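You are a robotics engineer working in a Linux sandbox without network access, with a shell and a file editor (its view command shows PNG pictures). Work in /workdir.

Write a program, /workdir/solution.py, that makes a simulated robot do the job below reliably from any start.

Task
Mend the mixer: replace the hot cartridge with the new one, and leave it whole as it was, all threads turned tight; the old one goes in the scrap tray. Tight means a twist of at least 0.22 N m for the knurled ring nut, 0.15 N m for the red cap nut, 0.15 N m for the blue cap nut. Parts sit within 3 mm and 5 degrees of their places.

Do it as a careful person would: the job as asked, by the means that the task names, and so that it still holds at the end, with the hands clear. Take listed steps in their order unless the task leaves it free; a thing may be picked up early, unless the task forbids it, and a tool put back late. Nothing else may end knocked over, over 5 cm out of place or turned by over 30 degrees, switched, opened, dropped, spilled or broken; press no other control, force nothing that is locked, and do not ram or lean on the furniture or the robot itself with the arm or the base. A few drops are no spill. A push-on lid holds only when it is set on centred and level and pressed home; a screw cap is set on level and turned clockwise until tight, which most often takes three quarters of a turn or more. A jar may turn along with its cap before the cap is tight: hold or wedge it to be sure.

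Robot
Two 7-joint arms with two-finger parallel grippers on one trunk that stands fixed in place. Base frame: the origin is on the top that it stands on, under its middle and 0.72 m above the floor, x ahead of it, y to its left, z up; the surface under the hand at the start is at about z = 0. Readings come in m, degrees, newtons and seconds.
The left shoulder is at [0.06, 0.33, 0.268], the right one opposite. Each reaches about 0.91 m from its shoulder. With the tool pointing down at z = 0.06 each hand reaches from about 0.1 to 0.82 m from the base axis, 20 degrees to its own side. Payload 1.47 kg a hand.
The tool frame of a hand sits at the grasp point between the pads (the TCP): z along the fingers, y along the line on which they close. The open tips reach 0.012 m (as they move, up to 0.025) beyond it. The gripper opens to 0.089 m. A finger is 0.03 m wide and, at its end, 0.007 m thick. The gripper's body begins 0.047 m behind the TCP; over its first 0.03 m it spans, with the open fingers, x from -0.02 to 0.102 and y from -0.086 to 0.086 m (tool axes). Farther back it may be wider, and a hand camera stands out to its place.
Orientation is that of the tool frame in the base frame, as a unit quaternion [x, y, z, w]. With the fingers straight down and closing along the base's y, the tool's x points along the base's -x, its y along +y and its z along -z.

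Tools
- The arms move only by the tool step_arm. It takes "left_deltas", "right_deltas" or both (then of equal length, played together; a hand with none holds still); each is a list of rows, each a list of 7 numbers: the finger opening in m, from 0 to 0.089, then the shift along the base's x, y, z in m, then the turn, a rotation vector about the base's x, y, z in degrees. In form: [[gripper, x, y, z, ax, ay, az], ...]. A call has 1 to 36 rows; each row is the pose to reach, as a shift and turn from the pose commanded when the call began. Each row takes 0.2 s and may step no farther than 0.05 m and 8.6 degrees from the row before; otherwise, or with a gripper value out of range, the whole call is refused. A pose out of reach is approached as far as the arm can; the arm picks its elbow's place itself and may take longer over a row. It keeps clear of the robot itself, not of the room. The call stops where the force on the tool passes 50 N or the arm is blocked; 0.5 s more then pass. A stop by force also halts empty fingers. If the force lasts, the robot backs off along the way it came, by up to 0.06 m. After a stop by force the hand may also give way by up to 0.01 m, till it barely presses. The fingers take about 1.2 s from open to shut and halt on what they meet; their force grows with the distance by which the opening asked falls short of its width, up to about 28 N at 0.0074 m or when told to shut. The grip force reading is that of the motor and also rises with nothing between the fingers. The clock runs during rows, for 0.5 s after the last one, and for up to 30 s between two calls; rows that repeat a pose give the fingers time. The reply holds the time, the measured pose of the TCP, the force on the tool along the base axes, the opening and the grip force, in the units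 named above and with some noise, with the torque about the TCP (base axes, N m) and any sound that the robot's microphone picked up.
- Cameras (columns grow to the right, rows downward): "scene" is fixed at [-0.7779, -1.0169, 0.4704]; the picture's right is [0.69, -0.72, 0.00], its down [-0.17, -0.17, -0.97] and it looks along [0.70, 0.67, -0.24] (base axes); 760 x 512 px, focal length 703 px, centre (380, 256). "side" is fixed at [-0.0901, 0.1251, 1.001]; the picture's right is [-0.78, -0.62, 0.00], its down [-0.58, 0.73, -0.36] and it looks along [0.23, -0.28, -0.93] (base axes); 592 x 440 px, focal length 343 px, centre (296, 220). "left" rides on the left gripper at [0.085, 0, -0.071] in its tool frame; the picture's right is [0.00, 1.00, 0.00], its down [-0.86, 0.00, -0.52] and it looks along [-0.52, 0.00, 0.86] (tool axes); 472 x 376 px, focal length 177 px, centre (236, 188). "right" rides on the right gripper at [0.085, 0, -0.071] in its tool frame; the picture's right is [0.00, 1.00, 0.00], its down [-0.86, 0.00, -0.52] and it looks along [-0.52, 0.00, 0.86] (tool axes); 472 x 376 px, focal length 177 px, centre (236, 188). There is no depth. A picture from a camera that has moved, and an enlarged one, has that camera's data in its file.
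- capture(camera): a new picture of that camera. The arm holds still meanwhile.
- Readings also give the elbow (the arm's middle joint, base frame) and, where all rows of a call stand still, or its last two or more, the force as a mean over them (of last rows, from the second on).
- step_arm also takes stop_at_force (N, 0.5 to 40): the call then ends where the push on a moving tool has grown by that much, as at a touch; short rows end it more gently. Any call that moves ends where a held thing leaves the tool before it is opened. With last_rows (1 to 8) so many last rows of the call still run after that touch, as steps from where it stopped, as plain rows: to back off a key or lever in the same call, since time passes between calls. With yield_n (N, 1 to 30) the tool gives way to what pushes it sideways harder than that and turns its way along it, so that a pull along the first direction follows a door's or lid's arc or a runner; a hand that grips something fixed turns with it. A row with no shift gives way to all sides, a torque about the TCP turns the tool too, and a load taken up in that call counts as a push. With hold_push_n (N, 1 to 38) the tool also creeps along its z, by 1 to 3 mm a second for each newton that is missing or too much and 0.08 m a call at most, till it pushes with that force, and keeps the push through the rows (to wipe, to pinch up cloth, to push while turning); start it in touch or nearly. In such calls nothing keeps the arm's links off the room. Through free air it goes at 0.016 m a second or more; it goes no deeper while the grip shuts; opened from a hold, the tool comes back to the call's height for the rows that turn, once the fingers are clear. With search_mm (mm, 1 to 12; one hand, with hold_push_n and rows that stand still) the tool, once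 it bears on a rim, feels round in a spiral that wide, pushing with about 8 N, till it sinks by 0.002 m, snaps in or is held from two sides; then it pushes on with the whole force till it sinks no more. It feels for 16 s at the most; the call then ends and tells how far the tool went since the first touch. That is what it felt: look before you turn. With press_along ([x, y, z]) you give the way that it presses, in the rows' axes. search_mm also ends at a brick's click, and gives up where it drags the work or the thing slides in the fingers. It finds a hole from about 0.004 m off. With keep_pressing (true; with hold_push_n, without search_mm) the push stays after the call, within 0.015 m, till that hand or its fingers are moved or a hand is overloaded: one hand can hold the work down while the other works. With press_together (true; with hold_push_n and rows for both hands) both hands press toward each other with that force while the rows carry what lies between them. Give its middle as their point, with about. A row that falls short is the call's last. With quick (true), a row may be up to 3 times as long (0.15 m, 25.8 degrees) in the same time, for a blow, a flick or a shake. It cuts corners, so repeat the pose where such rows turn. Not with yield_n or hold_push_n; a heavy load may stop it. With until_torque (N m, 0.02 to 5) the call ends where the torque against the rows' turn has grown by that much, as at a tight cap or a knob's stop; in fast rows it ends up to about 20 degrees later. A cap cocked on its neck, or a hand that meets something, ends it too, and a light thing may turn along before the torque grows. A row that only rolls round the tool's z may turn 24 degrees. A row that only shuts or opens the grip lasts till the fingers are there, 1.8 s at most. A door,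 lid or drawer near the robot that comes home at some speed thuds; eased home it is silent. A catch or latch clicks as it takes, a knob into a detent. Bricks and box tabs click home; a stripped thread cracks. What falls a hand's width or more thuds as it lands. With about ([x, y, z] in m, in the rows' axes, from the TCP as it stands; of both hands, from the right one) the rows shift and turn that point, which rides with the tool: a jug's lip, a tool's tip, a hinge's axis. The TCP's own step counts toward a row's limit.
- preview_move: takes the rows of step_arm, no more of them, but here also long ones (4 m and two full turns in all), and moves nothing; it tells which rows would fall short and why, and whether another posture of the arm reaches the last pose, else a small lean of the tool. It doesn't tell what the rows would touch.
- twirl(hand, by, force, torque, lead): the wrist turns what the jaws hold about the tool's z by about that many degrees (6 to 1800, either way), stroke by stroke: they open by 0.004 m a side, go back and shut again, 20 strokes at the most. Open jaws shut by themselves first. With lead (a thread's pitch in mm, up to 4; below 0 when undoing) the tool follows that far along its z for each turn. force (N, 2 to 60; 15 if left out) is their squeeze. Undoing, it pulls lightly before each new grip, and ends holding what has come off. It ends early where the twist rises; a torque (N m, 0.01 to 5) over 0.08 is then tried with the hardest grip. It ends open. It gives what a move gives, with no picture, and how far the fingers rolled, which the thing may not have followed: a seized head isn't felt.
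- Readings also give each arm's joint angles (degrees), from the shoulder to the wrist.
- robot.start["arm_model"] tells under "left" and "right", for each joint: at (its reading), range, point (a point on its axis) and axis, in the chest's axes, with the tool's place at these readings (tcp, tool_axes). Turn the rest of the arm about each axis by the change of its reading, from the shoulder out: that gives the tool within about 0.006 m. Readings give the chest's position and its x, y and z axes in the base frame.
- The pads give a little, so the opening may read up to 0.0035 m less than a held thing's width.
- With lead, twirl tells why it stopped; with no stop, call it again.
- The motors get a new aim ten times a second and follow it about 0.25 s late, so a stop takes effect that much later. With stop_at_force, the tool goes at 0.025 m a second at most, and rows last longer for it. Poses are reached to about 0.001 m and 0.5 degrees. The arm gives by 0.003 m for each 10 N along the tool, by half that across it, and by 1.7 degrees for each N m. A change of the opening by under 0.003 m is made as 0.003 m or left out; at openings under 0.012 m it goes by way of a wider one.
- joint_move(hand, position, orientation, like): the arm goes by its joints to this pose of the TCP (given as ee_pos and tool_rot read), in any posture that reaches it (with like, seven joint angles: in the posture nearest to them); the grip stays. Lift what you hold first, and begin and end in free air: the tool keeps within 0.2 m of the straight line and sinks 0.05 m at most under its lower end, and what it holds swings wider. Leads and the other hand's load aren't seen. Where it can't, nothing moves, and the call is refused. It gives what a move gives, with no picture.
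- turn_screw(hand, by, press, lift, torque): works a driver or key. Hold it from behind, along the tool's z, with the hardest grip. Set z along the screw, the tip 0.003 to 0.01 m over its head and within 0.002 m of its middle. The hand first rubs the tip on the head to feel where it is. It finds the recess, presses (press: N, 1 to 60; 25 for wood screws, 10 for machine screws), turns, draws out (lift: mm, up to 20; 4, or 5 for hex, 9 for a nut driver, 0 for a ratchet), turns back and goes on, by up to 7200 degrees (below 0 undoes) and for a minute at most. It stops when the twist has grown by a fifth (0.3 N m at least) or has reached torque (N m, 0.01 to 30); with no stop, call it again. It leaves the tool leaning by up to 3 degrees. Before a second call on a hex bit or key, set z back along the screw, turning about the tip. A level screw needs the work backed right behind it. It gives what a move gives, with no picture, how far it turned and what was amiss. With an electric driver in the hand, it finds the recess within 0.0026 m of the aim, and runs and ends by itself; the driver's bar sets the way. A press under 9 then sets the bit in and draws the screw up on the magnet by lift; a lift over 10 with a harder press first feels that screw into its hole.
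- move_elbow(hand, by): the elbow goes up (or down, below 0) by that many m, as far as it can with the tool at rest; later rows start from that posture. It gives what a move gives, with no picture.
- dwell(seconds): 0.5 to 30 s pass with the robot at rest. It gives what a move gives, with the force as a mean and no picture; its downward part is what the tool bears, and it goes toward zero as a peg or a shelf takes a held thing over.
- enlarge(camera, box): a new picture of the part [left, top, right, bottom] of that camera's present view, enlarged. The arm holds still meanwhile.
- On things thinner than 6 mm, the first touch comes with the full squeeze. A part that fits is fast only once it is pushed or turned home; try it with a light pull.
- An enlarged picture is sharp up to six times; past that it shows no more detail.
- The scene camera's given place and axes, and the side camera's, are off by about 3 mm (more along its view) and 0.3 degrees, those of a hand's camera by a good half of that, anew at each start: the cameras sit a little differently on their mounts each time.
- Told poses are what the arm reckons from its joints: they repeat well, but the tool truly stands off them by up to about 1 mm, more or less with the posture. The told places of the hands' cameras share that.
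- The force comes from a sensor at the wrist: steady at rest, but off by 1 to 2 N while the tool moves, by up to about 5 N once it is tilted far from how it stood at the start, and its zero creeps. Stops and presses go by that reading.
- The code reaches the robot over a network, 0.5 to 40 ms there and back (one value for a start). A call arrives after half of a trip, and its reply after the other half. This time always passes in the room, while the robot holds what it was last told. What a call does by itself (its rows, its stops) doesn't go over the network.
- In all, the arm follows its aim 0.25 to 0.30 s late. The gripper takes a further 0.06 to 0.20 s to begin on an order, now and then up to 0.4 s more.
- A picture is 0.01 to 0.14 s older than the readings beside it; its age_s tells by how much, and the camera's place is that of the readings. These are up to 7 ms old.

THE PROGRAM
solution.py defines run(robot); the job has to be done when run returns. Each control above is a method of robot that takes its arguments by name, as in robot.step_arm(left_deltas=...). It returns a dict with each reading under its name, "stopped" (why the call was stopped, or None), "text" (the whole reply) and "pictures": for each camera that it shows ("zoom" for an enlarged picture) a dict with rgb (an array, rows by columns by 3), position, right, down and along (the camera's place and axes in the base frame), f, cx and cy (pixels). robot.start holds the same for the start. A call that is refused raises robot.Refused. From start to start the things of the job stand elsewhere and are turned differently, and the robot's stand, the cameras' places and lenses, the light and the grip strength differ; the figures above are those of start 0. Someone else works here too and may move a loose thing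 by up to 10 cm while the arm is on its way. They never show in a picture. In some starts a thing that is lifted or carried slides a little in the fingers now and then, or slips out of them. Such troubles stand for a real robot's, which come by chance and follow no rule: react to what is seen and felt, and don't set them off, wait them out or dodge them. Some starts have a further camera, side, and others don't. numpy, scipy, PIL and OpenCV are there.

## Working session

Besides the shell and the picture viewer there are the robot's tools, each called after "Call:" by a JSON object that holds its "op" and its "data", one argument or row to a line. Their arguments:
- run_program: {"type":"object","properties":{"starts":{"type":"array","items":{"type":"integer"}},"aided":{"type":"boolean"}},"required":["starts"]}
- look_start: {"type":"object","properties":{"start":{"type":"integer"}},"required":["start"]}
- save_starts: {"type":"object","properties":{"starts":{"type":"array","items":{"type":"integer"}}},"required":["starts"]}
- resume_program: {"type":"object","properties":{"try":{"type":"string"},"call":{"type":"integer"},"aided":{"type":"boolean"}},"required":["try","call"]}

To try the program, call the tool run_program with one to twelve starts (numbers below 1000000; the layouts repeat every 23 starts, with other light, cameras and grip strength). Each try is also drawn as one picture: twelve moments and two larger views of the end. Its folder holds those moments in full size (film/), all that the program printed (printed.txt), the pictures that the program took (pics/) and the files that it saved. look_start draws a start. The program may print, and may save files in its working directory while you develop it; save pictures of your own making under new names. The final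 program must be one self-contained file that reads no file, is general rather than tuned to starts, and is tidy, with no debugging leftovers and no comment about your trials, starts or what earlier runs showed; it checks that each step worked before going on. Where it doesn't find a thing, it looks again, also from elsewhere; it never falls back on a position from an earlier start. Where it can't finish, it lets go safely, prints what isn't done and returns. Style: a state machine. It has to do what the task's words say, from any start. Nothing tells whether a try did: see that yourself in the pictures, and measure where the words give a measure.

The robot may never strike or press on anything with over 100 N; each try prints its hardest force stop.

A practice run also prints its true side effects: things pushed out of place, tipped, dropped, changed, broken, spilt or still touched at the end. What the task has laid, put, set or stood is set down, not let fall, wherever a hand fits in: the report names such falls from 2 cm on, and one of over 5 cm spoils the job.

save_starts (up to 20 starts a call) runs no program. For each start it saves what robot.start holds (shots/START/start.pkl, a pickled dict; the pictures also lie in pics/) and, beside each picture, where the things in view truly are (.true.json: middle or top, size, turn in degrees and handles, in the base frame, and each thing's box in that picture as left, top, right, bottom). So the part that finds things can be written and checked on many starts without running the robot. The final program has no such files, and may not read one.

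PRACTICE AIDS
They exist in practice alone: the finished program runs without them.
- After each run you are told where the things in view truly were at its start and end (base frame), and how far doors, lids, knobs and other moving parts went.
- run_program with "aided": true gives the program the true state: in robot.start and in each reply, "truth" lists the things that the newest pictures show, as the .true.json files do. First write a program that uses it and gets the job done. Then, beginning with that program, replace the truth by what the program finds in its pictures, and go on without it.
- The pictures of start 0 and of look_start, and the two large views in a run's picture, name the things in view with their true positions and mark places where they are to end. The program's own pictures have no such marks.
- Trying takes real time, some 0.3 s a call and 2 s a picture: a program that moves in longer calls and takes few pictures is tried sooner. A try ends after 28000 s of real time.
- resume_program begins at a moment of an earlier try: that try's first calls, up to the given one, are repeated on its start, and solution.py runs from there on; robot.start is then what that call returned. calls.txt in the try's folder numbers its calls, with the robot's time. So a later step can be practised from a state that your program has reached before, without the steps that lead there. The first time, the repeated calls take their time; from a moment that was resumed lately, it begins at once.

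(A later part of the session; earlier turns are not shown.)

```bash
cd /workdir && sed -n 296,465p src/g_mender.py
```

```text
            return State.TIGHTEN
        self.back_off(part)
        return self.job_done()

    def tighten(self):
        part, arm = self.part, self.worker
        self.come_to_valve(part)
        turned = self.screw_home(part)
        self.note(part, Place.SCREWED)
        self.back_off(part)
        if turned < .5 * part.undone:
            part.undone = 1.0
            raise Setback(f"the {part.name} has jammed on its thread")
        part.undone = 0.0
        return self.job_done()

    def align(self):
        lever, cap = self.part, self.parts[0]
        for attempt in range(5):
            self.go_and_view(lever.home.world(vec(lever.rod / 3, 0, ROD_HEIGHT)), .2)
            yaw = self.eyes.rod_yaw(lever, self.worker)
            if yaw is None:
                raise self.unseen("rod of the lever")
            askew = wrap(yaw - bearing(lever.home.axes[:, 0]))
            if abs(askew) < (3.5 if cap.place is Place.SCREWED else 2):
                if attempt and cap.place is Place.SCREWED:
                    self.note(cap, Place.ON_VALVE)
                    self.jobs.append((Goal.FITTED, cap))
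                return self.job_done()
            self.come_to_valve(lever)
            self.regrip(lever, lever.reach.middle)
            self.turn(lever, lever.reach.middle - np.clip(askew, -15, 15))
            self.worker.let_go(lever.ease)
            self.back_off(lever)
        raise Setback("the lever does not stay straight")

    def search(self):
        """Looks for a lost part: near where it was last, and then all over the bench."""
        part = self.part
        last = vec(part.pose.at[:2], 0)
        near = [last + heading(yaw) * shift for shift in (0, .15) for yaw in range(0, 360 if shift else 1, 90)]
        far = [self.mixer.world(vec(x, y - VALVE_SPACING / 2, 0)) for x in (0, .22, .44) for y in np.linspace(-.54, .54, 5)]
        far.sort(key=lambda point: length(point - last))
        for points, arm in product((near, far), (self.arm, self.arm.other)):
            self.engage(arm)
            best = best_of([])
            for point in points:
                if best.score < CERTAIN:
                    best = best_of([best, self.look_for(part, point, .16)])
            if best.sure:
                self.note(part, self.place_of(best.pose), best.pose)
                for other in self.neighbours(part):
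                    self.note(other, other.place, self.look_for(other, other.middle, .08).sure)
                return State.NEXT_JOB
        if not self.eyes.doubts:
            self.setbacks = MOST_SETBACKS
        self.eyes.doubts.clear()
        raise Setback(f"the {part.name} is nowhere to be seen")

    def recover(self):
        arm = self.arm
        if self.work_zone is None:
            return State.SURVEY if self.setbacks <= 2 else State.DONE
        if arm.load and not arm.holds(arm.load.width):
            part, last = arm.load.part, arm.pose.carrying(arm.load.pose)
            arm.let_go(arm.load.gape)
            self.note(part, Place.LOST, last)
            if length((last.at - part.home.at)[:2]) < .006:
                part.proud = PUSH_FIT if part.over == NECK_TOP else 0.0
                self.note(part, Place.ON_VALVE, part.loose)
        elif not arm.load:
            arm.set_grip(max(arm.grip, self.part.gape))
        if self.setbacks > MOST_SETBACKS:
            return State.WITHDRAW
        self.rise(arm)
        return State.NEXT_JOB

    def withdraw(self):
        arm = self.arm
        if arm.load:
            self.park()
        self.rise(arm)
        arm.travel(ready_pose(arm))
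        return State.DONE

    # Choosing arms, grips and places

    def engage(self, arm):
        """Sets an arm to work, with the other one out of its way."""
        self.arm, idle = arm, arm.other
        if not idle.stowed:
            idle.travel(ready_pose(idle))
            idle.take_posture(vec(ASIDE if idle is self.worker else BEHIND, np.clip(idle.posture[6], -120, 120)))
            idle.stowed = True
        if arm.stowed:
            arm.stowed = False
            arm.travel(ready_pose(arm))

    def finisher(self):
        """The arm that takes the part to where the job wants it."""
        if self.goal is not Goal.SCRAPPED:
            return self.worker
        return min(self.rig.arms.values(), key=lambda arm: length(shoulder(arm.hand) - self.tray.at))

    def picker(self, part):
        """The arm that takes a part from the bench, or None."""
        finisher = self.finisher()
        return next((arm for uses in ([Use.FIT, Use.STAND], [Use.SHIFT], [Use.FREE]) for arm in (finisher, finisher.other)
                     if self.plan_pick(part, arm, part.pose, uses) and self.view(arm, part.middle, .2)), None)

    def neighbours(self, part):
        """The other parts that lie on the bench near a part, the nearest first."""
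        others = {length(other.pose.at - part.pose.at): other for other in self.parts
                  if other is not part and other.place is Place.ON_BENCH}
        return [others[distance] for distance in sorted(others) if distance < .15]

    def place_of(self, pose):
        inside = np.all(np.abs(self.tray.local(pose.at))[:2] < TRAY_SIZE[:2] / 2)
        return Place.IN_TRAY if inside and self.goal is Goal.SCRAPPED else Place.ON_BENCH

    def plan_reach(self, part):
        """The widest swing that the hand has round a part on a valve, at the least tilt that will do."""
        yaws = np.arange(0, 360, 5.0)
        wanted = 100 if part.tight else 30 if part.rod else 15
        self.rig.solids["rod"] = part.solids(part.home)[1:] if part.rod else []
        reaches = []
        for tilt in (0, 6, 12, 18, 21, 24):
            ways = [[pose.carrying(part.grip(yaw, tilt)) for pose in (part.home, part.lifted)] for yaw in yaws]
            slack = np.min([self.worker.slack_along(ways, opening, ignore=[part.name for part in self.parts])[0]
                            for opening in (part.width, part.ease)], axis=0)
            blocked = np.flatnonzero(np.tile(slack < .0015, 2))
            widest = np.argmax(np.diff(blocked))
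            low, high = 5.0 * (blocked[widest] + 1), 5.0 * (blocked[widest + 1] - 1)
            surplus = max(0, high - low - wanted) / 2
            if high >= low:
                reaches.append(Reach(tilt, low + surplus, high - surplus))
        del self.rig.solids["rod"]
        best = max(reaches, key=lambda reach: reach.high - reach.low - reach.tilt * .6, default=None)
        if best is None or part.tight and best.high - best.low < 20:
            raise Setback(f"the hand has no room at the {part.name}")
        return best

    def grips(self, part, pose, use):
        """The grips on a part that are good for a use, each with the part's width there and its cost."""
        yaws, up = np.arange(0, 360, 10.0), pose.axes[2]
        if use is Use.FREE:
            return list(part.odd_grips(up))
        if up[2] > .7 and use is Use.FIT:
            return [(part.grip(yaw, part.reach.tilt), part.width, 0) for yaw in ([part.reach.middle] if part.rod else yaws)]
        if up[2] > .7:
            return [(part.grip(yaw, tilt), part.width, tilt / 10000) for yaw in yaws for tilt in (0, 20, 40)
                    if use is Use.STAND]
        if use is Use.FIT or use is Use.STAND and up[2] < -.7:
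            return []
        if up[2] < -.7:
            return [(part.turning_grip(up, heading(yaw), .5, roll), part.width, 0) for yaw in yaws for roll in (0, 180)]
        next_up = turn(unit(np.cross(UP, up)) * part.steady) @ UP
        shares = (.5, .4, .3, .2, 0, -.2, -.25, -.3, -.35, -.45)
        shares = shares[2:] if use is Use.SHIFT else shares[:4 if part.steady else 2]
        holds = [part] if use is Use.STAND else [part, replace(part, hold=.004, width=2 * part.radius)]
        return [(hold.turning_grip(up, next_up, share, roll), hold.width, rank / 500)
                for hold in holds for rank, share in enumerate(shares) for roll in (0, 180)]

    def plan_pick(self, part, arm, pose, uses=tuple(Use)):
        """How an arm takes a part from the bench, with a grip for the best use that there is room for."""
        for use in uses:
            grips = self.grips(part, pose, use) if use is not Use.FIT or arm is self.worker else []
            slides = self.slides(part, pose) if use is Use.FREE else [np.zeros(3)]
            for slide, width in product(slides, sorted({width for _, width, _ in grips})):
                gape = width + .008 if use is Use.FREE else part.gape
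```

```bash
cd /workdir && cat src/c_arm.py
```

```text
# ------------------------------------------------------------------------------ the arms' moves

WIDE_OPEN = 0.089
MAX_ROWS = 36
ROW_TURN = 8.4
FINGER_ROOM, PALM_ROOM, LINK_ROOM, BODY_ROOM = .001, .005, .02, .021
TRAVEL_ROOM, AMPLE_SLACK = .018, .012
JOINT_PLAY = 1.0
TUCKED = vec(-45, 0, 125, 0, 100)       # joints 2 to 6, with the hand drawn in and up
MOST_PUSH, SIDE_GIVE = 36.0, .00025     # N; m for each N


class Setback(Exception):
    """A step has not gone as it should."""


class Declined(Setback):
    """The robot has refused a call."""


class Slipped(Setback):
    """What the hand held has left it."""


class Rig:
    """The robot, its newest readings, and the solids that stand in its way, by name."""

    def __init__(self, robot):
        self.robot, self.reading = robot, robot.start
        self.solids = {"table": [Block([(vec(0, 0, 0), UP)])], "robot's feet": FEET}
        self.arms = {hand: Arm(self, hand) for hand in SIDE}
        self.dice = np.random.default_rng(0)

    def call(self, control, **arguments):
        try:
            return getattr(self.robot, control)(**arguments)
        except self.robot.Refused as refusal:
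            raise Declined(f"{control} was refused: {refusal}") from refusal

    def move(self, control, **arguments):
        self.reading = self.call(control, **arguments)
        return self.reading["stopped"]


class Arm:
    def __init__(self, rig, hand):
        self.rig, self.hand = rig, hand
        self.grip = WIDE_OPEN
        self.load = None
        self.stowed = False
        self.shunned = []       # poses that it has failed to get to
        self.aim = self.pose    # the pose last commanded, from which rows count

    def read(self, name):
        return np.array(self.rig.reading[f"{self.hand}_{name}"], float)

    @property
    def pose(self):
        return Pose(self.read("ee_pos"), Rotation.from_quat(self.read("tool_rot")).as_matrix())

    @property
    def posture(self):
        return self.read("joint angles")

    @property
    def opening(self):
        return float(np.clip(self.read("opening"), 0, WIDE_OPEN))

    @property
    def force(self):
        return self.read("ft_force")

    @property
    def other(self):
        return self.rig.arms["left" if self.hand == "right" else "right"]

    def twist(self, about):
        """The torque on the tool about the upright line through a point."""
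        return self.read("moment")[2] + np.cross(self.pose.at - about, self.force)[2]

    def balls(self):
        frames = link_frames(self.hand, self.posture)
        tool = np.vstack([finger_balls(self.opening), palm_balls(self.opening)])
        return np.vstack([arm_balls(self.hand, frames, LINK_BALLS)[0], placed(tool, *frames[-1])[0][::3]])

    # Planning

    def obstacles(self, ignore, room):
        """The things on the bench and the robot's body, with the other arm unless that will make way."""
        things = [solid for name, solids in self.rig.solids.items() if name not in ignore for solid in solids]
        other = self.other.balls()[:None if room or self.other.stowed else 2]
        return things, POLE + column("left") + column("right") + [Balls(other)]

    def hand_slack(self, at, axes, opening, ignore=(), room=0.0):
        """How much more room than it needs the hand has in each pose: below 0 it is too near."""
        things, body = self.obstacles(ignore, room)
        tips = finger_balls(opening)
        if self.load and room:
            tips = np.vstack([tips, self.load.part.balls(self.load.pose)])
        fingers, palm = placed(tips, at, axes), placed(palm_balls(opening), at, axes)
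        return np.min([gap(fingers, things) - max(FINGER_ROOM, room), gap(palm, things) - max(PALM_ROOM, room),
                       gap(np.hstack([fingers[:, ::3], palm]), body) - BODY_ROOM - room / 2], axis=0)

    def link_slack(self, postures, opening, ignore=(), room=0.0):
        """The same for the links of the arm in each posture."""
        things, body = self.obstacles(ignore, room)
        frames = link_frames(self.hand, postures)
        links, own = arm_balls(self.hand, frames, (2, 3, 4, 5)), arm_balls(self.hand, frames, (0, 1))
        outer = np.hstack([placed(palm_balls(opening), *frames[-1]), links[:, -8:]])
        folded = length(outer[:, :, None, :3] - own[:, None, :, :3]) - outer[:, :, None, 3] - own[:, None, :, 3]
        return np.min([gap(links, things) - LINK_ROOM, gap(links, body) - BODY_ROOM - room / 2,
                       folded.min(axis=(1, 2)) - BODY_ROOM], axis=0)

    def slack(self, postures, opening, room=0.0):
        return np.minimum(self.hand_slack(*link_frames(self.hand, postures)[-1], opening, room=room),
                          self.link_slack(postures, opening, room=room))

    def slack_along(self, ways, opening, ignore=(), room=0.0):
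        """The least slack on each of several ways (lists of poses), and the posture at each one's start.

        Joints need some play too, a degree of which counts as a millimetre.
        """
        slack, postures = np.ones(len(ways)), np.zeros((len(ways), 7))
        for check_links in (False, True):
            for step in reversed(range(len(ways[0]))):
                left = np.flatnonzero(slack >= 0)
                poses = [ways[k][step] for k in left]
                if not poses:
                    break
                if check_links:
                    postures[left], reached = solve_postures(self.hand, poses)
                    play = np.minimum(postures[left] - JOINT_LOW, JOINT_HIGH - postures[left]).min(axis=1)
                    found = np.minimum(np.where(reached, (play - JOINT_PLAY) / 1000, -1),
                                       self.link_slack(postures[left], opening, ignore, room))
                else:
                    found = self.hand_slack(*stacked(poses), opening, ignore, room)
                slack[left] = np.minimum(slack[left], found)
        return slack, postures

    def easiest(self, ways, opening, costs=0.0, roomy=False):
        """The number of the way that has ample room and is quickest to get to, or None.

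        With roomy, a way has to start where there is room to travel.
        """
        slack, postures = self.slack_along(ways, opening)
        slack[[any(way[-1].apart(pose) < .015 for pose in self.shunned) for way in ways]] = -1
        if roomy and slack.max() >= 0:
            slack[slack >= 0] = np.minimum(slack[slack >= 0], self.slack(postures[slack >= 0], opening, TRAVEL_ROOM))
        effort = length(postures - self.posture) / 30000 + costs
        merit = np.where(slack >= 0, np.minimum(slack, AMPLE_SLACK) - effort, -np.inf)
        return int(np.argmax(merit)) if slack.max() >= 0 else None

    def route(self, goal):
        """Postures that lead to the goal, clear of everything. A load is kept as low as it can be."""
        ends = link_frames(self.hand, np.array([self.posture, goal]))[-1][0]
        for headroom in (.025, .08, 1) if self.load else (1,):
            way = self.route_under(ends[:, 2].max() + headroom, goal)
            if way:
                return way
        raise Setback(f"the {self.hand} arm finds no clear way")

    def route_under(self, ceiling, goal):
        start, dice = self.posture, self.rig.dice
        least = min(0, *self.slack(np.array([start, goal]), self.opening, room=TRAVEL_ROOM)) - .002

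        def low(postures):
            return link_frames(self.hand, postures)[-1][0][:, 2] < ceiling

        def clear(a, b):
            steps = np.linspace(a, b, int(np.abs(a - b).max() / 2.5) + 2)
            return low(steps).all() and self.slack(steps, self.opening, room=TRAVEL_ROOM).min() >= least

        if clear(start, goal):
            return [goal]
        from_start, from_goal = [], []
        for spread, tuck in ((6, 0), (10, 0), (14, 0), (6, .5), (3, 1), (20, 0), (30, .3), (45, 0)):
            vias = start + (goal - start) * dice.uniform(0, 1, (1500, 1))
            vias[:, 1:6] += (TUCKED - vias[:, 1:6]) * tuck
            vias = np.clip(vias + dice.normal(0, spread, vias.shape), JOINT_LOW, JOINT_HIGH)
            vias = vias[low(vias)][:200]
            vias = vias[self.slack(vias, self.opening, room=1.5 * TRAVEL_ROOM) >= 0] if len(vias) else []
            for via in sorted(vias, key=lambda v: length(v - start) + length(v - goal))[:15]:
                out, back = clear(start, via), clear(via, goal)
                if out and back:
                    return [via, goal]
                for other in (from_goal if out else from_start if back else [])[-4:]:
                    if clear(via, other):
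                        return [via, other, goal] if out else [other, via, goal]
                if out or back:
                    (from_start if out else from_goal).append(via)
        return None

    def legs(self, start, end):
        """The way between two postures, cut into legs along which the tool goes nearly straight."""
        track = link_frames(self.hand, np.linspace(start, end, 13))[-1][0]
        bow = length(track - np.linspace(track[0], track[-1], 13)).max()
        sag = min(track[0, 2], track[-1, 2]) - track[:, 2].min()
        if bow < .12 and sag < .025 and np.abs(end - start).max() < 150:
            return [end]
        middle = (start + end) / 2
        return self.legs(start, middle) + self.legs(middle, end)

    # Moving

    def move(self, control, **arguments):
        stopped = self.rig.move(control, **arguments)
        if self.load and ("left the tool" in (stopped or "") or not self.holds(self.load.width)):
            self.aim = self.pose
            raise Slipped(f"the {self.load.part.name} slipped from the fingers")
        return stopped

    @contextmanager
    def attempt(self, pose):
        """Wraps the steps that lead to a pose, so that another one is chosen if they go wrong."""
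        try:
            yield
        except Setback:
            self.shunned.append(pose)
            raise

    def holds(self, width):
        return width - min(.0045, width / 2) < self.opening < width + .003

    def take_posture(self, goal):
        """Goes through free air to a posture, or at least to the pose that the tool has in it."""
        for _ in range(6):
            way = []
            for via in self.route(goal):
                way += self.legs(way[-1] if way else self.posture, via)
            while way:
                posture = way.pop(0)
                if not self.swing(posture):
                    if np.abs(posture - self.posture).max() > 40:
                        way[:0] = [(self.posture + posture) / 2, posture]
                        continue
                    self.trace(posture)
                if way and np.abs(posture - self.posture).max() > 20:
                    break
            else:
                return
        raise Setback(f"the {self.hand} arm does not get through")

    def swing(self, posture):
        """Moves the joints straight to a posture. Near its own body the robot declines to."""
        pose = tool_pose(self.hand, posture)
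        try:
            stopped = self.move("joint_move", hand=self.hand, position=pose.at.tolist(), like=posture.tolist(),
                                orientation=Rotation.from_matrix(pose.axes).as_quat().tolist())
        except Declined:
            return False
        self.aim = self.pose if stopped else pose
        if stopped:
            raise Setback(stopped)
        return True

    def trace(self, posture):
        """Takes the tool along the way that it would go if the joints went straight to a posture."""
        poses = [self.aim]
        for step in np.linspace(self.posture, posture, 4)[1:]:
            poses += self.line(poses[-1], tool_pose(self.hand, step), .035)
        stopped = self.play([(pose, self.grip) for pose in poses[1:]])
        if stopped:
            raise Setback(stopped)

    def travel(self, pose):
        """Goes through free air to a pose."""
        postures, reached = solve_postures(self.hand, [pose])
        if not reached[0]:
            raise Setback(f"the {self.hand} arm does not reach there")
        self.take_posture(postures[0])

    def rows(self, steps, about=None):
        """The rows of step_arm for steps of (pose, opening)."""
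        start = self.aim
        point = start.local(start.at if about is None else about)
        return [vec(opening, pose.world(point) - start.world(point), turn_between(start.axes, pose.axes)).tolist()
                for pose, opening in steps]

    def play(self, steps, about=None, **options):
        """Runs through the steps in one call. Tells why it stopped, or None."""
        options[f"{self.hand}_deltas"] = self.rows(steps, about)
        if about is not None:
            options["about"] = (about - self.aim.at).tolist()
        track = [self.aim] + [pose for pose, _ in steps]
        stopped = self.move("step_arm", **options)
        self.aim, self.grip = steps[-1]
        if stopped and "row's line" in stopped:
            track = [a.toward(b, share) for a, b in zip(track, track[1:]) for share in np.linspace(0, 1, 11)]
            self.aim = min(track, key=self.pose.apart)
        elif stopped or "hold_push_n" in options or self.pose.apart(self.aim) > .012 and length(self.force) < 5:
            self.aim = self.pose
        return stopped

    def line(self, start, end, stride):
        count = max(length(end.at - start.at) / stride, length(turn_between(start.axes, end.axes)) / ROW_TURN)
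        count = max(1, int(np.ceil(count)))
        return [start.toward(end, (k + 1) / count) for k in range(count)]

    def glide(self, pose, stride=.025, **options):
        """Goes straight to a pose, stride a row. Tells why it stopped, or None."""
        poses = self.line(self.aim, pose, stride)
        for first in range(0, len(poses), MAX_ROWS):
            stopped = self.play([(p, self.grip) for p in poses[first:first + MAX_ROWS]], **options)
            if stopped:
                return stopped
        return None

    def go(self, pose, stride=.025):
        """Goes straight to a pose, with nothing expected in the way."""
        if self.glide(pose, stride) or self.pose.apart(pose) > .004:
            raise Setback(f"the {self.hand} hand did not get where it was sent")

    def feel_toward(self, pose, force=4):
        """Creeps toward a pose until the hand bears on something. Tells how far short of it that is."""
        stops = []
        while len(stops) < 6 and self.glide(pose, .004, stop_at_force=force):
            stops.append(self.pose.at)
            if len(stops) > 1 and length(stops[-1] - stops[-2]) < .001:
                break
        return length(pose.at - self.pose.at)

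    def work(self, step, done):
        """Works something tight along step by step, giving way to what pushes the hand aside.

        Goes on until done(gain of the last step, push) or the greatest push. Tells whether it is done.
        """
        way, rest, finished = unit(step), self.force, False
        for _ in range(24):
            before = self.pose.at
            force = self.force - rest
            self.play([(self.aim.moved(step + (force - way * (force @ way)) * SIDE_GIVE), self.grip)] * 3)
            push = (rest - self.force) @ way
            finished = done((self.pose.at - before) @ way, push)
            if finished or push > MOST_PUSH:
                break
        self.play([(self.pose, self.grip)] * 2)
        return finished

        self.grip = opening
        self.move("step_arm", **{f"{self.hand}_deltas": [[opening, 0, 0, 0, 0, 0, 0]]})

    def let_go(self, opening):
        self.load = None
        self.set_grip(opening)
```

```bash
cd /workdir && cat src/d_parts.py src/f_eyes.py
```

```text
# ------------------------------------------------------------------------ the mixer and its parts


class Place(enum.Enum):
    SCREWED = "screwed on the valve"
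    ON_VALVE = "on the valve"
    IN_HAND = "in the hand"
    ON_BENCH = "on the bench"
    IN_TRAY = "in the scrap tray"
    LOST = "lost from sight"


@dataclass(frozen=True)
class Reach:
    """How a hand gets at a part on a valve: leaning by tilt, from any side between two yaws."""
    tilt: float
    low: float
    high: float

    @property
    def middle(self):
        return (self.low + self.high) / 2


class Use(enum.IntEnum):
    """What a grip is good for, the best first."""
    FIT = enum.auto()       # putting the part on the valve
    STAND = enum.auto()     # standing it on its foot
    SHIFT = enum.auto()     # laying it where it is easier to get at
    FREE = enum.auto()      # the same, from a tight corner


@dataclass(frozen=True)
class Pick:
    """How a hand takes a part from the bench."""
    grip: Pose              # of the tool, in the part's frame
    back: np.ndarray        # the way back from it
    slide: np.ndarray       # how the part is first drawn from under something
    width: float            # of the part between the fingers
    gape: float             # their opening on the way there
    use: Use

    @property
    def way(self):
        """The shifts of the tool that have to be clear."""
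        return [self.back, self.back / 2] + [self.slide + self.back, self.slide] * bool(self.slide.any()) + [np.zeros(3)]


@dataclass(eq=False)
class Part:
    """A round part. Its own frame lies in the middle of its foot, with z along its axis."""
    name: str
    radius: float
    height: float
    seat: float             # the height of its foot when it is in place on the valve
    hold: float             # how far above its foot the fingers end when they hold it
    width: float            # its width there
    tight: float = 0.0      # the twist that its thread needs, in N m
    rod: float = 0.0        # how far a rod stands out from its axis, along its x
    over: float = 0.0       # the height that its foot must pass to come off the valve
    leeway: float = .008    # stopped higher than this over its seat, it has caught on an edge
    place: Place = Place.ON_VALVE
    pose: Pose = None       # where it was last seen or put
    home: Pose = None       # where it sits in the whole mixer
    reach: Reach = None
    undone: float = 0.0     # how far it has been turned to come off its thread
    proud: float = 0.0      # how far over its seat it may have stuck after a slip

    @property
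    def middle(self):
        return self.pose.world(UP * self.height / 2)

    @property
    def loose(self):
        """Its pose when it lies on the valve without being screwed down."""
        return self.home.raised(THREAD_LENGTH if self.tight else self.proud)

    @property
    def lifted(self):
        """Its pose when it hangs just clear of the valve."""
        return self.home.raised(self.over + TRAVEL_ROOM - self.seat)

    @property
    def gape(self):
        """The opening with which the fingers pass round it."""
        return 2 * self.radius + .014

    @property
    def ease(self):
        """The opening with which they just clear it where they hold it."""
        return self.width + .009

    def grip(self, yaw, tilt):
        """The tool's pose in the part's frame."""
        return grip_pose(UP * (self.hold + FINGER_WIDTH / 2 * np.sin(np.radians(tilt))), yaw, tilt, self.width)

    @property
    def steady(self):
        """How far it may lean when it is let go, and still settle on its foot."""
        return 30.0 if self.height < 2 * self.radius else 0.0

    def turning_grip(self, up, next_up, share, roll):
        """A grip for turning it from one side up to another: the hand lies between the two, by
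        share, and the finger tips reach as deep as the bench lets them both before and after."""
        across = unit(np.cross(up, next_up))
        back = turn(across * np.degrees(np.arccos(up @ next_up)) * share) @ up
        axes = np.column_stack([np.cross(back, across), across, -back]) @ turn(UP * roll)
        floors = [self.hold if side[2] > .99 else TIP_ROOM + self.underside(side) for side in (up, next_up)]
        levels = floors + FINGER_WIDTH / 2 * np.abs(np.array([up, next_up]) @ axes[:, 0])
        levels[1] += 2 * self.radius * max(0, -back @ next_up)
        tips = np.linalg.solve([up, next_up, across], vec(levels, 0))
        return Pose(tips + back * tip_reach(self.width), axes)

    def odd_grips(self, up):
        """All manner of grips, with their widths and costs, for lifting it with any side up from a tight corner."""
        sides = [side for side in (heading(bearing(up) + yaw) for yaw in range(0, 360, 15)) if abs(side @ up) < .55]
        holds = [(UP * z, 2 * self.radius if z < CARTRIDGE_BODY else self.width, side) for side in sides
                 for z in np.linspace(.005, self.height - .005, 2 + int(self.height / .025))]
        for sign in (-1, 1):
            holds += [(UP * self.height / 2, self.height, UP * sign)] * bool(abs(up[2]) < .7)
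            holds += [(vec(x, 0, ROD_HEIGHT), 2 * ROD_RADIUS, vec(0, sign, 0)) for x in np.arange(.035, self.rod, .018)]
        for (middle, width, across), tilt, shift in product(holds, (0, -25, 25, -50, 50), (0, -.01, .01)):
            back = turn(across * tilt) @ unit(up - across * (up @ across))
            axes = np.column_stack([np.cross(back, across), across, -back])
            point = middle + axes[:, 0] * shift
            corner = np.abs(up @ axes) @ vec(FINGER_WIDTH / 2, width / 2 + .01, 0)
            depth = min(.005, (point @ up - corner - self.underside(up) - LEAST_TIP_ROOM) / (back @ up))
            if depth > .002:
                cost = abs(shift) / 4 + (1 - back @ up) / 100 + abs(across @ up) / 100
                yield Pose(point + back * (tip_reach(width) - depth), axes), width, cost

    def underside(self, up):
        """The level of its lowest point, with some side up."""
        return min(0, up[2] * self.height) - self.radius * length(up[:2])

    def skin(self, pose):
        """Points all over its wall."""
        heights = np.linspace(0, self.height, 7)
        radii = np.where(heights < CARTRIDGE_BODY, self.radius, self.width / 2)
        return pose.world(np.array([UP * height + heading(yaw) * radius
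                                    for height, radius in zip(heights, radii) for yaw in range(0, 360, 20)]))

    def balls(self, pose):
        inset = min(self.radius, self.height / 2)
        count = int(np.ceil((self.height - 2 * inset) / self.radius)) + 1
        balls = [(0, 0, z, self.radius + .002) for z in np.linspace(inset, self.height - inset, count)]
        balls += [(x, 0, self.height / 2, .005) for x in np.arange(self.rod, self.radius, -.008)]
        balls = np.array(balls)
        return np.column_stack([pose.world(balls[:, :3]), balls[:, 3]])

    def solids(self, pose):
        solids = [Cylinder(pose.at, pose.world(UP * self.height), self.width / 2)]
        if self.height > CARTRIDGE_BODY:
            solids += [Cylinder(pose.at, pose.world(UP * top), radius)
                       for top, radius in ((CARTRIDGE_BODY, self.radius), (SEAL_TOP, SEAL_RADIUS))]
        if self.rod:
            solids.append(Cylinder(*pose.world(np.array([[0, 0, ROD_HEIGHT], [self.rod, 0, ROD_HEIGHT]])), ROD_RADIUS))
        return solids


@dataclass(frozen=True)
class Load:
    part: Part
    pose: Pose      # of the part, in the tool's frame
    width: float    # where the fingers hold it
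    gape: float     # the opening that lets it go


def standing(foot, yaw=0.0):
    return Pose(foot, turn(UP * yaw))


def laid(part, floor, side, yaw, lean):
    """A part that leans over a point on a floor, with its top toward yaw and one side of it up."""
    axes = turn(UP * yaw) @ turn(vec(0, lean, 0)) @ turn(UP * (180 - bearing(side)))
    return Pose(floor - axes[:, 2] * (1, 1, 0) * part.height / 2 - UP * part.underside(axes[2]), axes)


def make_parts():
    return (Part("red cap nut", .012, .016, .098, .002, .024, over=STEM_TOP, tight=.15, leeway=.003, place=Place.SCREWED),
            Part("lever", .014, .018, .080, .003, .028, over=STEM_TOP, rod=.058),
            Part("shroud", .023, .036, .044, .011, .046, over=STEM_TOP),
            Part("ring nut", .019, .026, .045, .004, .038, over=STEM_TOP, tight=.22, place=Place.SCREWED),
            Part("old cartridge", .01, .078, .030, .05, .008, over=NECK_TOP),
            Part("new cartridge", .01, .078, .030, .05, .008, over=NECK_TOP, leeway=.0255, place=Place.ON_BENCH))


THREAD_LENGTH = .004
TIP_ROOM, LEAST_TIP_ROOM = .004, .0028      # between the finger tips and the bench
CARTRIDGE_BODY, SEAL_TOP, SEAL_RADIUS, PUSH_FIT = .037, .047, .007, .022
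VALVE_SPACING = .15
ROD_HEIGHT, ROD_RADIUS = .009, .0035
CAP_TOP, STEM_TOP, NECK_TOP, FLANGE_TOP = .114, .108, .059, .044
PLATE_SIZE = vec(.14, .28, .008)


def mixer_solids(mixer):
    """The fixed bulk of the mixer. Its frame lies under the hot valve, with -y toward the cold one."""
    middle, cold = -VALVE_SPACING / 2, mixer.world(vec(0, -VALVE_SPACING, 0))
    spout = mixer.world(np.array([[0, 0, .028], [.13, 0, .028], [.168, -.04, .028], [.168, -.1, .028],
                                  [.14, -.128, .028], [.088, -.128, .028]]) + vec(0, middle, 0))
    return [box(mixer.world(vec(0, middle, 0)), PLATE_SIZE * (1, 1, 2), bearing(mixer.axes[:, 0])),
            post(mixer.at, .024, FLANGE_TOP), post(cold, .024, .08), post(cold, .0145, CAP_TOP),
            Cylinder(cold + UP * .089, cold + mixer.axes @ vec(-.058, 0, .089), .004),
            Cylinder(mixer.at + UP * .028, cold + UP * .028, .012),
            Cylinder(spout[0], spout[0] + mixer.axes[:, 0] * .055, .015),
            *(Cylinder(a, b, .011) for a, b in zip(spout, spout[1:]))]


def neck_solid(mixer):
    return post(mixer.at, .015, NECK_TOP)


TRAY_SIZE, TRAY_FLOOR = vec(.10, .13, .03), .004


def tray_solids(tray):
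    """The tray's floor and walls. Its frame lies under its middle, with y along its length."""
    yaw, (wide, long, high) = bearing(tray.axes[:, 0]), TRAY_SIZE
    return [box(tray.at, (wide, long, 2 * TRAY_FLOOR), yaw),
            *(box(tray.world(vec(side * wide / 2, 0, 0)), (.008, long, 2 * high), yaw) for side in (-1, 1)),
            *(box(tray.world(vec(0, side * long / 2, 0)), (wide, .008, 2 * high), yaw) for side in (-1, 1))]


RACK_SIZE, CUP_PLACES, CUP_RADIUS, CUP_TOP = vec(.044, .148, .006), (-.05, 0, .05), .014, .018


def rack_solids(rack):
    """The rack's base and cups. Its frame lies under its middle, with y along its length."""
    return [box(rack.at, RACK_SIZE * (1, 1, 2), bearing(rack.axes[:, 0])),
            *(post(rack.world(vec(0, y, 0)), CUP_RADIUS, CUP_TOP) for y in CUP_PLACES)]


def bench_limits(mixer):
    """Bounds that keep the arms over the bench and off the walls round it."""
    middle = mixer.world(vec(0, -VALVE_SPACING / 2, 0))
    return [Block([(middle + mixer.axes @ edge, -(mixer.axes @ edge))])
            for edge in (vec(.545, 0, 0), vec(0, .71, 0), vec(0, -.8, 0))]


LEAFLET_WIDTH, LEAFLET_DEPTH, LEAFLET_HEIGHT, LEAFLET_LEAN = .42, .195, .265, .144
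LEAFLET_PROP, LEAFLET_FOOT = .30, .002


def leaflet_solids(foot, spare=.008):
    """The leaflet's panel and the prop behind it. The frame lies in the middle of its lower edge, with x toward its back."""
    face, back = unit(vec(-LEAFLET_HEIGHT, 0, LEAFLET_LEAN)), vec(1, 0, 0)
    shared = [(face * spare, face), (UP * (LEAFLET_HEIGHT + spare), UP)]
    solids = []
    for width, rear in ((LEAFLET_WIDTH, (-face * (spare + .004), -face)), (LEAFLET_PROP, (back * (LEAFLET_DEPTH + spare), back))):
        faces = shared + [rear] + [(vec(0, side * (width / 2 + spare), 0), vec(0, side, 0)) for side in (-1, 1)]
        solids.append(Block([(foot.world(point), foot.axes @ normal) for point, normal in faces]))
    return solids


# -------------------------------------------------------------------------------------- the eyes

PALM = np.s_[-31:-4, 150:320]   # where a hand's camera sees the grey of its own gripper
TILE = .04


class Eyes:
    """Finds things in the pictures of the hands' cameras."""

    def __init__(self, rig):
        self.rig = rig
        self.greys, self.overviews = {}, {}
        self.offsets = {hand: np.zeros(3) for hand in SIDE}     # of a camera from its told place, in the tool's axes
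        self.floors = {}                                        # the poses and sizes of low, flat things
        self.doubts = []                                        # parts, and places where the fingers missed them
        self.gauge = None                                       # the tool's axes when it last saw the valve

    def picture(self, arm, shot):
        return Picture(shot, self.greys[arm.hand], arm.pose.axes @ self.offsets[arm.hand])

    def close_up(self, arm, point, reach):
        """An enlarged picture of what lies within reach of a point."""
        overview, tool = self.overviews[arm.hand]
        point, size = tool.world(arm.pose.local(point)), np.array(overview.tone.shape[1::-1])
        span = overview.project(point + np.vstack([np.eye(3), -np.eye(3)]) * reach)
        half = size * min(.5, (np.ptp(span, axis=0) / size).max() / 2)
        middle = np.clip(span.mean(axis=0), half, size - half)
        reply = self.rig.call("enlarge", camera=arm.hand, box=[round(x) for x in vec(middle - half, middle + half)])
        return self.picture(arm, reply["pictures"]["zoom"])

    def survey(self):
        """Where the mixer, the tray, the leaflet and the rack stand, seen from high above."""
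        for hand, arm in self.rig.arms.items():
            shot = self.rig.call("capture", camera=hand)["pictures"][hand]
            self.greys.setdefault(hand, np.median(shot["rgb"][PALM], axis=(0, 1)))
            self.overviews[hand] = self.picture(arm, shot), arm.pose
        mixer = self.find(mixer_shape, range(-30, 31, 6), .008, .15, vec(0, -VALVE_SPACING / 2, 0))
        tray = self.find(tray_shape, range(0, 180, 12), .01, .085)
        leaflet = self.find(leaflet_shape, range(-48, 49, 4), .012, .25)
        rack = self.find(rack_shape, range(0, 180, 10), .008, .09)
        self.floors = {"plate": (mixer and mixer.moved(mixer.axes[:, 1] * -VALVE_SPACING / 2), PLATE_SIZE),
                       "tray": (tray, vec(TRAY_SIZE[:2], TRAY_FLOOR)), "rack": (rack, RACK_SIZE),
                       "leaflet": (leaflet and leaflet.moved(leaflet.axes[:, 0] * LEAFLET_DEPTH / 2),
                                   vec(LEAFLET_DEPTH, LEAFLET_WIDTH, LEAFLET_FOOT))}
        return mixer, tray, leaflet, rack

    def find(self, shape, yaws, step, radius, middle=np.zeros(3)):
        """The pose of a big thing anywhere on the bench, or None."""
        poses = [standing(vec(.24, y, 0), yaw) for y in (-.42, 0, .42) for yaw in yaws]
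        rough = fit([overview for overview, _ in self.overviews.values()], shape, poses, .22, step).pose
        pictures = [self.close_up(arm, rough.world(middle), radius + .03) for arm in self.rig.arms.values()]
        return refine(pictures, shape, rough, step, radius, middle).sure

    def mixer(self, arm, rough, cap):
        """The mixer's pose from near by: its yaw by the whole, its place by the cap on the hot valve."""
        middle = vec(0, -VALVE_SPACING / 2, 0)
        whole = refine([self.close_up(arm, rough.world(middle), .17)], mixer_shape, rough, .004, .15, middle).pose
        picture = self.close_up(arm, whole.world(UP * CAP_TOP), .04)
        found = refine([picture], partial(part_shape, cap), whole.raised(cap.seat), .003).sure
        self.gauge = arm.pose.axes
        return found and found.raised(-cap.seat)

    def correct(self, arm, error):
        """Takes into account how far the valve truly is from where the arm's camera showed it."""
        self.offsets[arm.hand] = self.offsets[arm.hand] + error @ self.gauge

    def tray(self, arm, rough):
        picture = self.close_up(arm, rough.at, .2)
        rough = fit([picture], tray_shape, [rough.turned(UP * yaw, rough.at) for yaw in range(0, 180, 12)], .12, .01).pose
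        tray = refine([picture], tray_shape, rough, .008, .085).sure
        self.floors["tray"] = tray, self.floors["tray"][1]
        return tray

    def in_tray(self, part, arm, tray):
        """Whether enough of a part's colour is seen inside the tray."""
        picture, shifts = self.close_up(arm, tray.at, .1), grid(TRAY_SIZE[1] / 2, .001)
        inside = tray.world(shifts[np.abs(shifts[:, 0]) < TRAY_SIZE[0] / 2] + UP * TRAY_SIZE[2] / 2)
        return picture.sample(picture.colours[LOOKS[part.name].colour], inside[None]).sum() > 250

    def floor(self, point):
        """The point under a point on which a part would rest there."""
        tops = [size[2] for pose, size in self.floors.values()
                if pose and np.all(np.abs(pose.local(point))[:2] < size[:2] / 2 + .005)]
        return vec(point[:2], max(tops, default=0))

    def part_picture(self, part, arm, middle):
        return self.close_up(arm, middle, max(part.height / 2, part.rod, part.radius) + .025)

    def locate(self, part, arm, point):
        """The best sighting of a part that rests with its middle near a point."""
        middle, shape, floor = UP * part.height / 2, partial(part_shape, part), self.floor(point)
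        picture = self.part_picture(part, arm, floor + middle)
        rough = [fit([picture], shape, [pose], TILE / 2, .0025) for pose in resting_poses(part, floor)]
        upright = [sighting for sighting in rough if not part.rod and abs(sighting.pose.axes[2, 2]) > .7]
        sightings = []
        for sighting in upright + sorted(rough[len(upright):], key=lambda sighting: -sighting.score)[:4]:
            pose, ray = sighting.pose, picture.eye - sighting.pose.world(middle)
            pose = pose.moved(ray / ray[2] * (self.floor(pose.world(middle)) - floor)[2])
            radius = part.rod or (max(part.height / 2, part.radius) if abs(pose.axes[2, 2]) < .7 else None)
            sightings.append(refine([picture], shape, pose, .002, radius, middle))
        return best_of(Sighting(sighting.score * self.credit(part, sighting.pose, picture.eye), sighting.pose)
                       for sighting in sightings)

    def credit(self, part, pose, eye):
        """How far a sighting is to be believed: a part is not seen behind or inside anything, and
        less so where the fingers have missed it."""
        middle, solids = pose.world(UP * part.height / 2), self.screens("mixer", "neck", "leaflet", "rack", "robot's feet")
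        depth = -min(solid.distance(part.skin(pose)).min() for solid in self.screens("mixer", "neck", "rack"))
        misses = sum(other is part and length((point - middle)[:2]) < .025 for other, point in self.doubts)
        return in_sight(middle[None], eye, solids, .15)[0] * ramp(depth, .012, .003) * .88 ** misses

    def screens(self, *names):
        return [solid for name in names for solid in self.rig.solids[name]]

    def still_there(self, part, arm):
        """Whether a part is where it was last seen, as far as the fingers let the camera see it."""
        picture = self.part_picture(part, arm, part.middle)
        sighting = refine([picture], partial(part_shape, part), part.pose, .003)
        return sighting.score > SURE * .6 and sighting.pose.apart(part.pose) < .008

    def spot(self, part, arm, point, reach):
        """The best sighting of a part within reach of a point."""
        picture, shape = self.close_up(arm, point * (1, 1, 0), reach), partial(part_shape, part)
        colour, tiles = picture.colours[LOOKS[part.name].colour], grid(reach, TILE) + vec(point[:2], part.radius)
        tiles = tiles[in_sight(tiles, picture.eye, self.screens("leaflet", "walls"), .3)]
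        tiles = tiles[picture.sample(colour, tiles[:, None] + grid(TILE, .002)).max(axis=1) > .7]
        rough = [fit([picture], shape, resting_poses(part, self.floor(tile)), TILE / 2, .004) for tile in tiles]
        tried, best = [], best_of([])
        for sighting in sorted(rough, key=lambda sighting: -sighting.score):
            middle = sighting.pose.world(UP * part.height / 2)
            if sighting.score < SURE / 6 or len(tried) == 5 or best.score > CERTAIN:
                break
            apart = all(length((middle - other)[:2]) > TILE / 2 for other in tried)
            if apart and in_sight(middle[None], picture.eye, self.screens("mixer", "neck"), .15)[0]:
                tried.append(middle)
                best = best_of([best, self.locate(part, arm, middle)])
        return best

    def rod_yaw(self, lever, arm):
        """The way that the rod of the lever on the valve points, or None."""
        picture = self.close_up(arm, lever.home.world(vec(lever.rod / 2, 0, ROD_HEIGHT)), .05)
        shape = partial(rod_shape, lever)
        poses = [lever.home.turned(UP * yaw, lever.home.at) for yaw in range(-40, 41, 2)]
        pose = refine([picture], shape, fit([picture], shape, poses, .002, .001).pose, .0006, lever.rod / 2,
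                      vec(lever.rod * .7, 0, 0)).sure
        return pose and bearing(pose.axes[:, 0])

    def bare_spots(self):
        """The places where the bench was seen to be bare."""
        spots = np.array([(x, y, 0) for x in np.arange(.16, .44, .02) for y in np.arange(-.6, .6, .02)])
        bare = [overview.sample(overview.colours["wood"], spots[:, None] + grid(.02, .004)).mean(axis=1)
                for overview, _ in self.overviews.values()]
        return spots[np.max(bare, axis=0) > .9]
```

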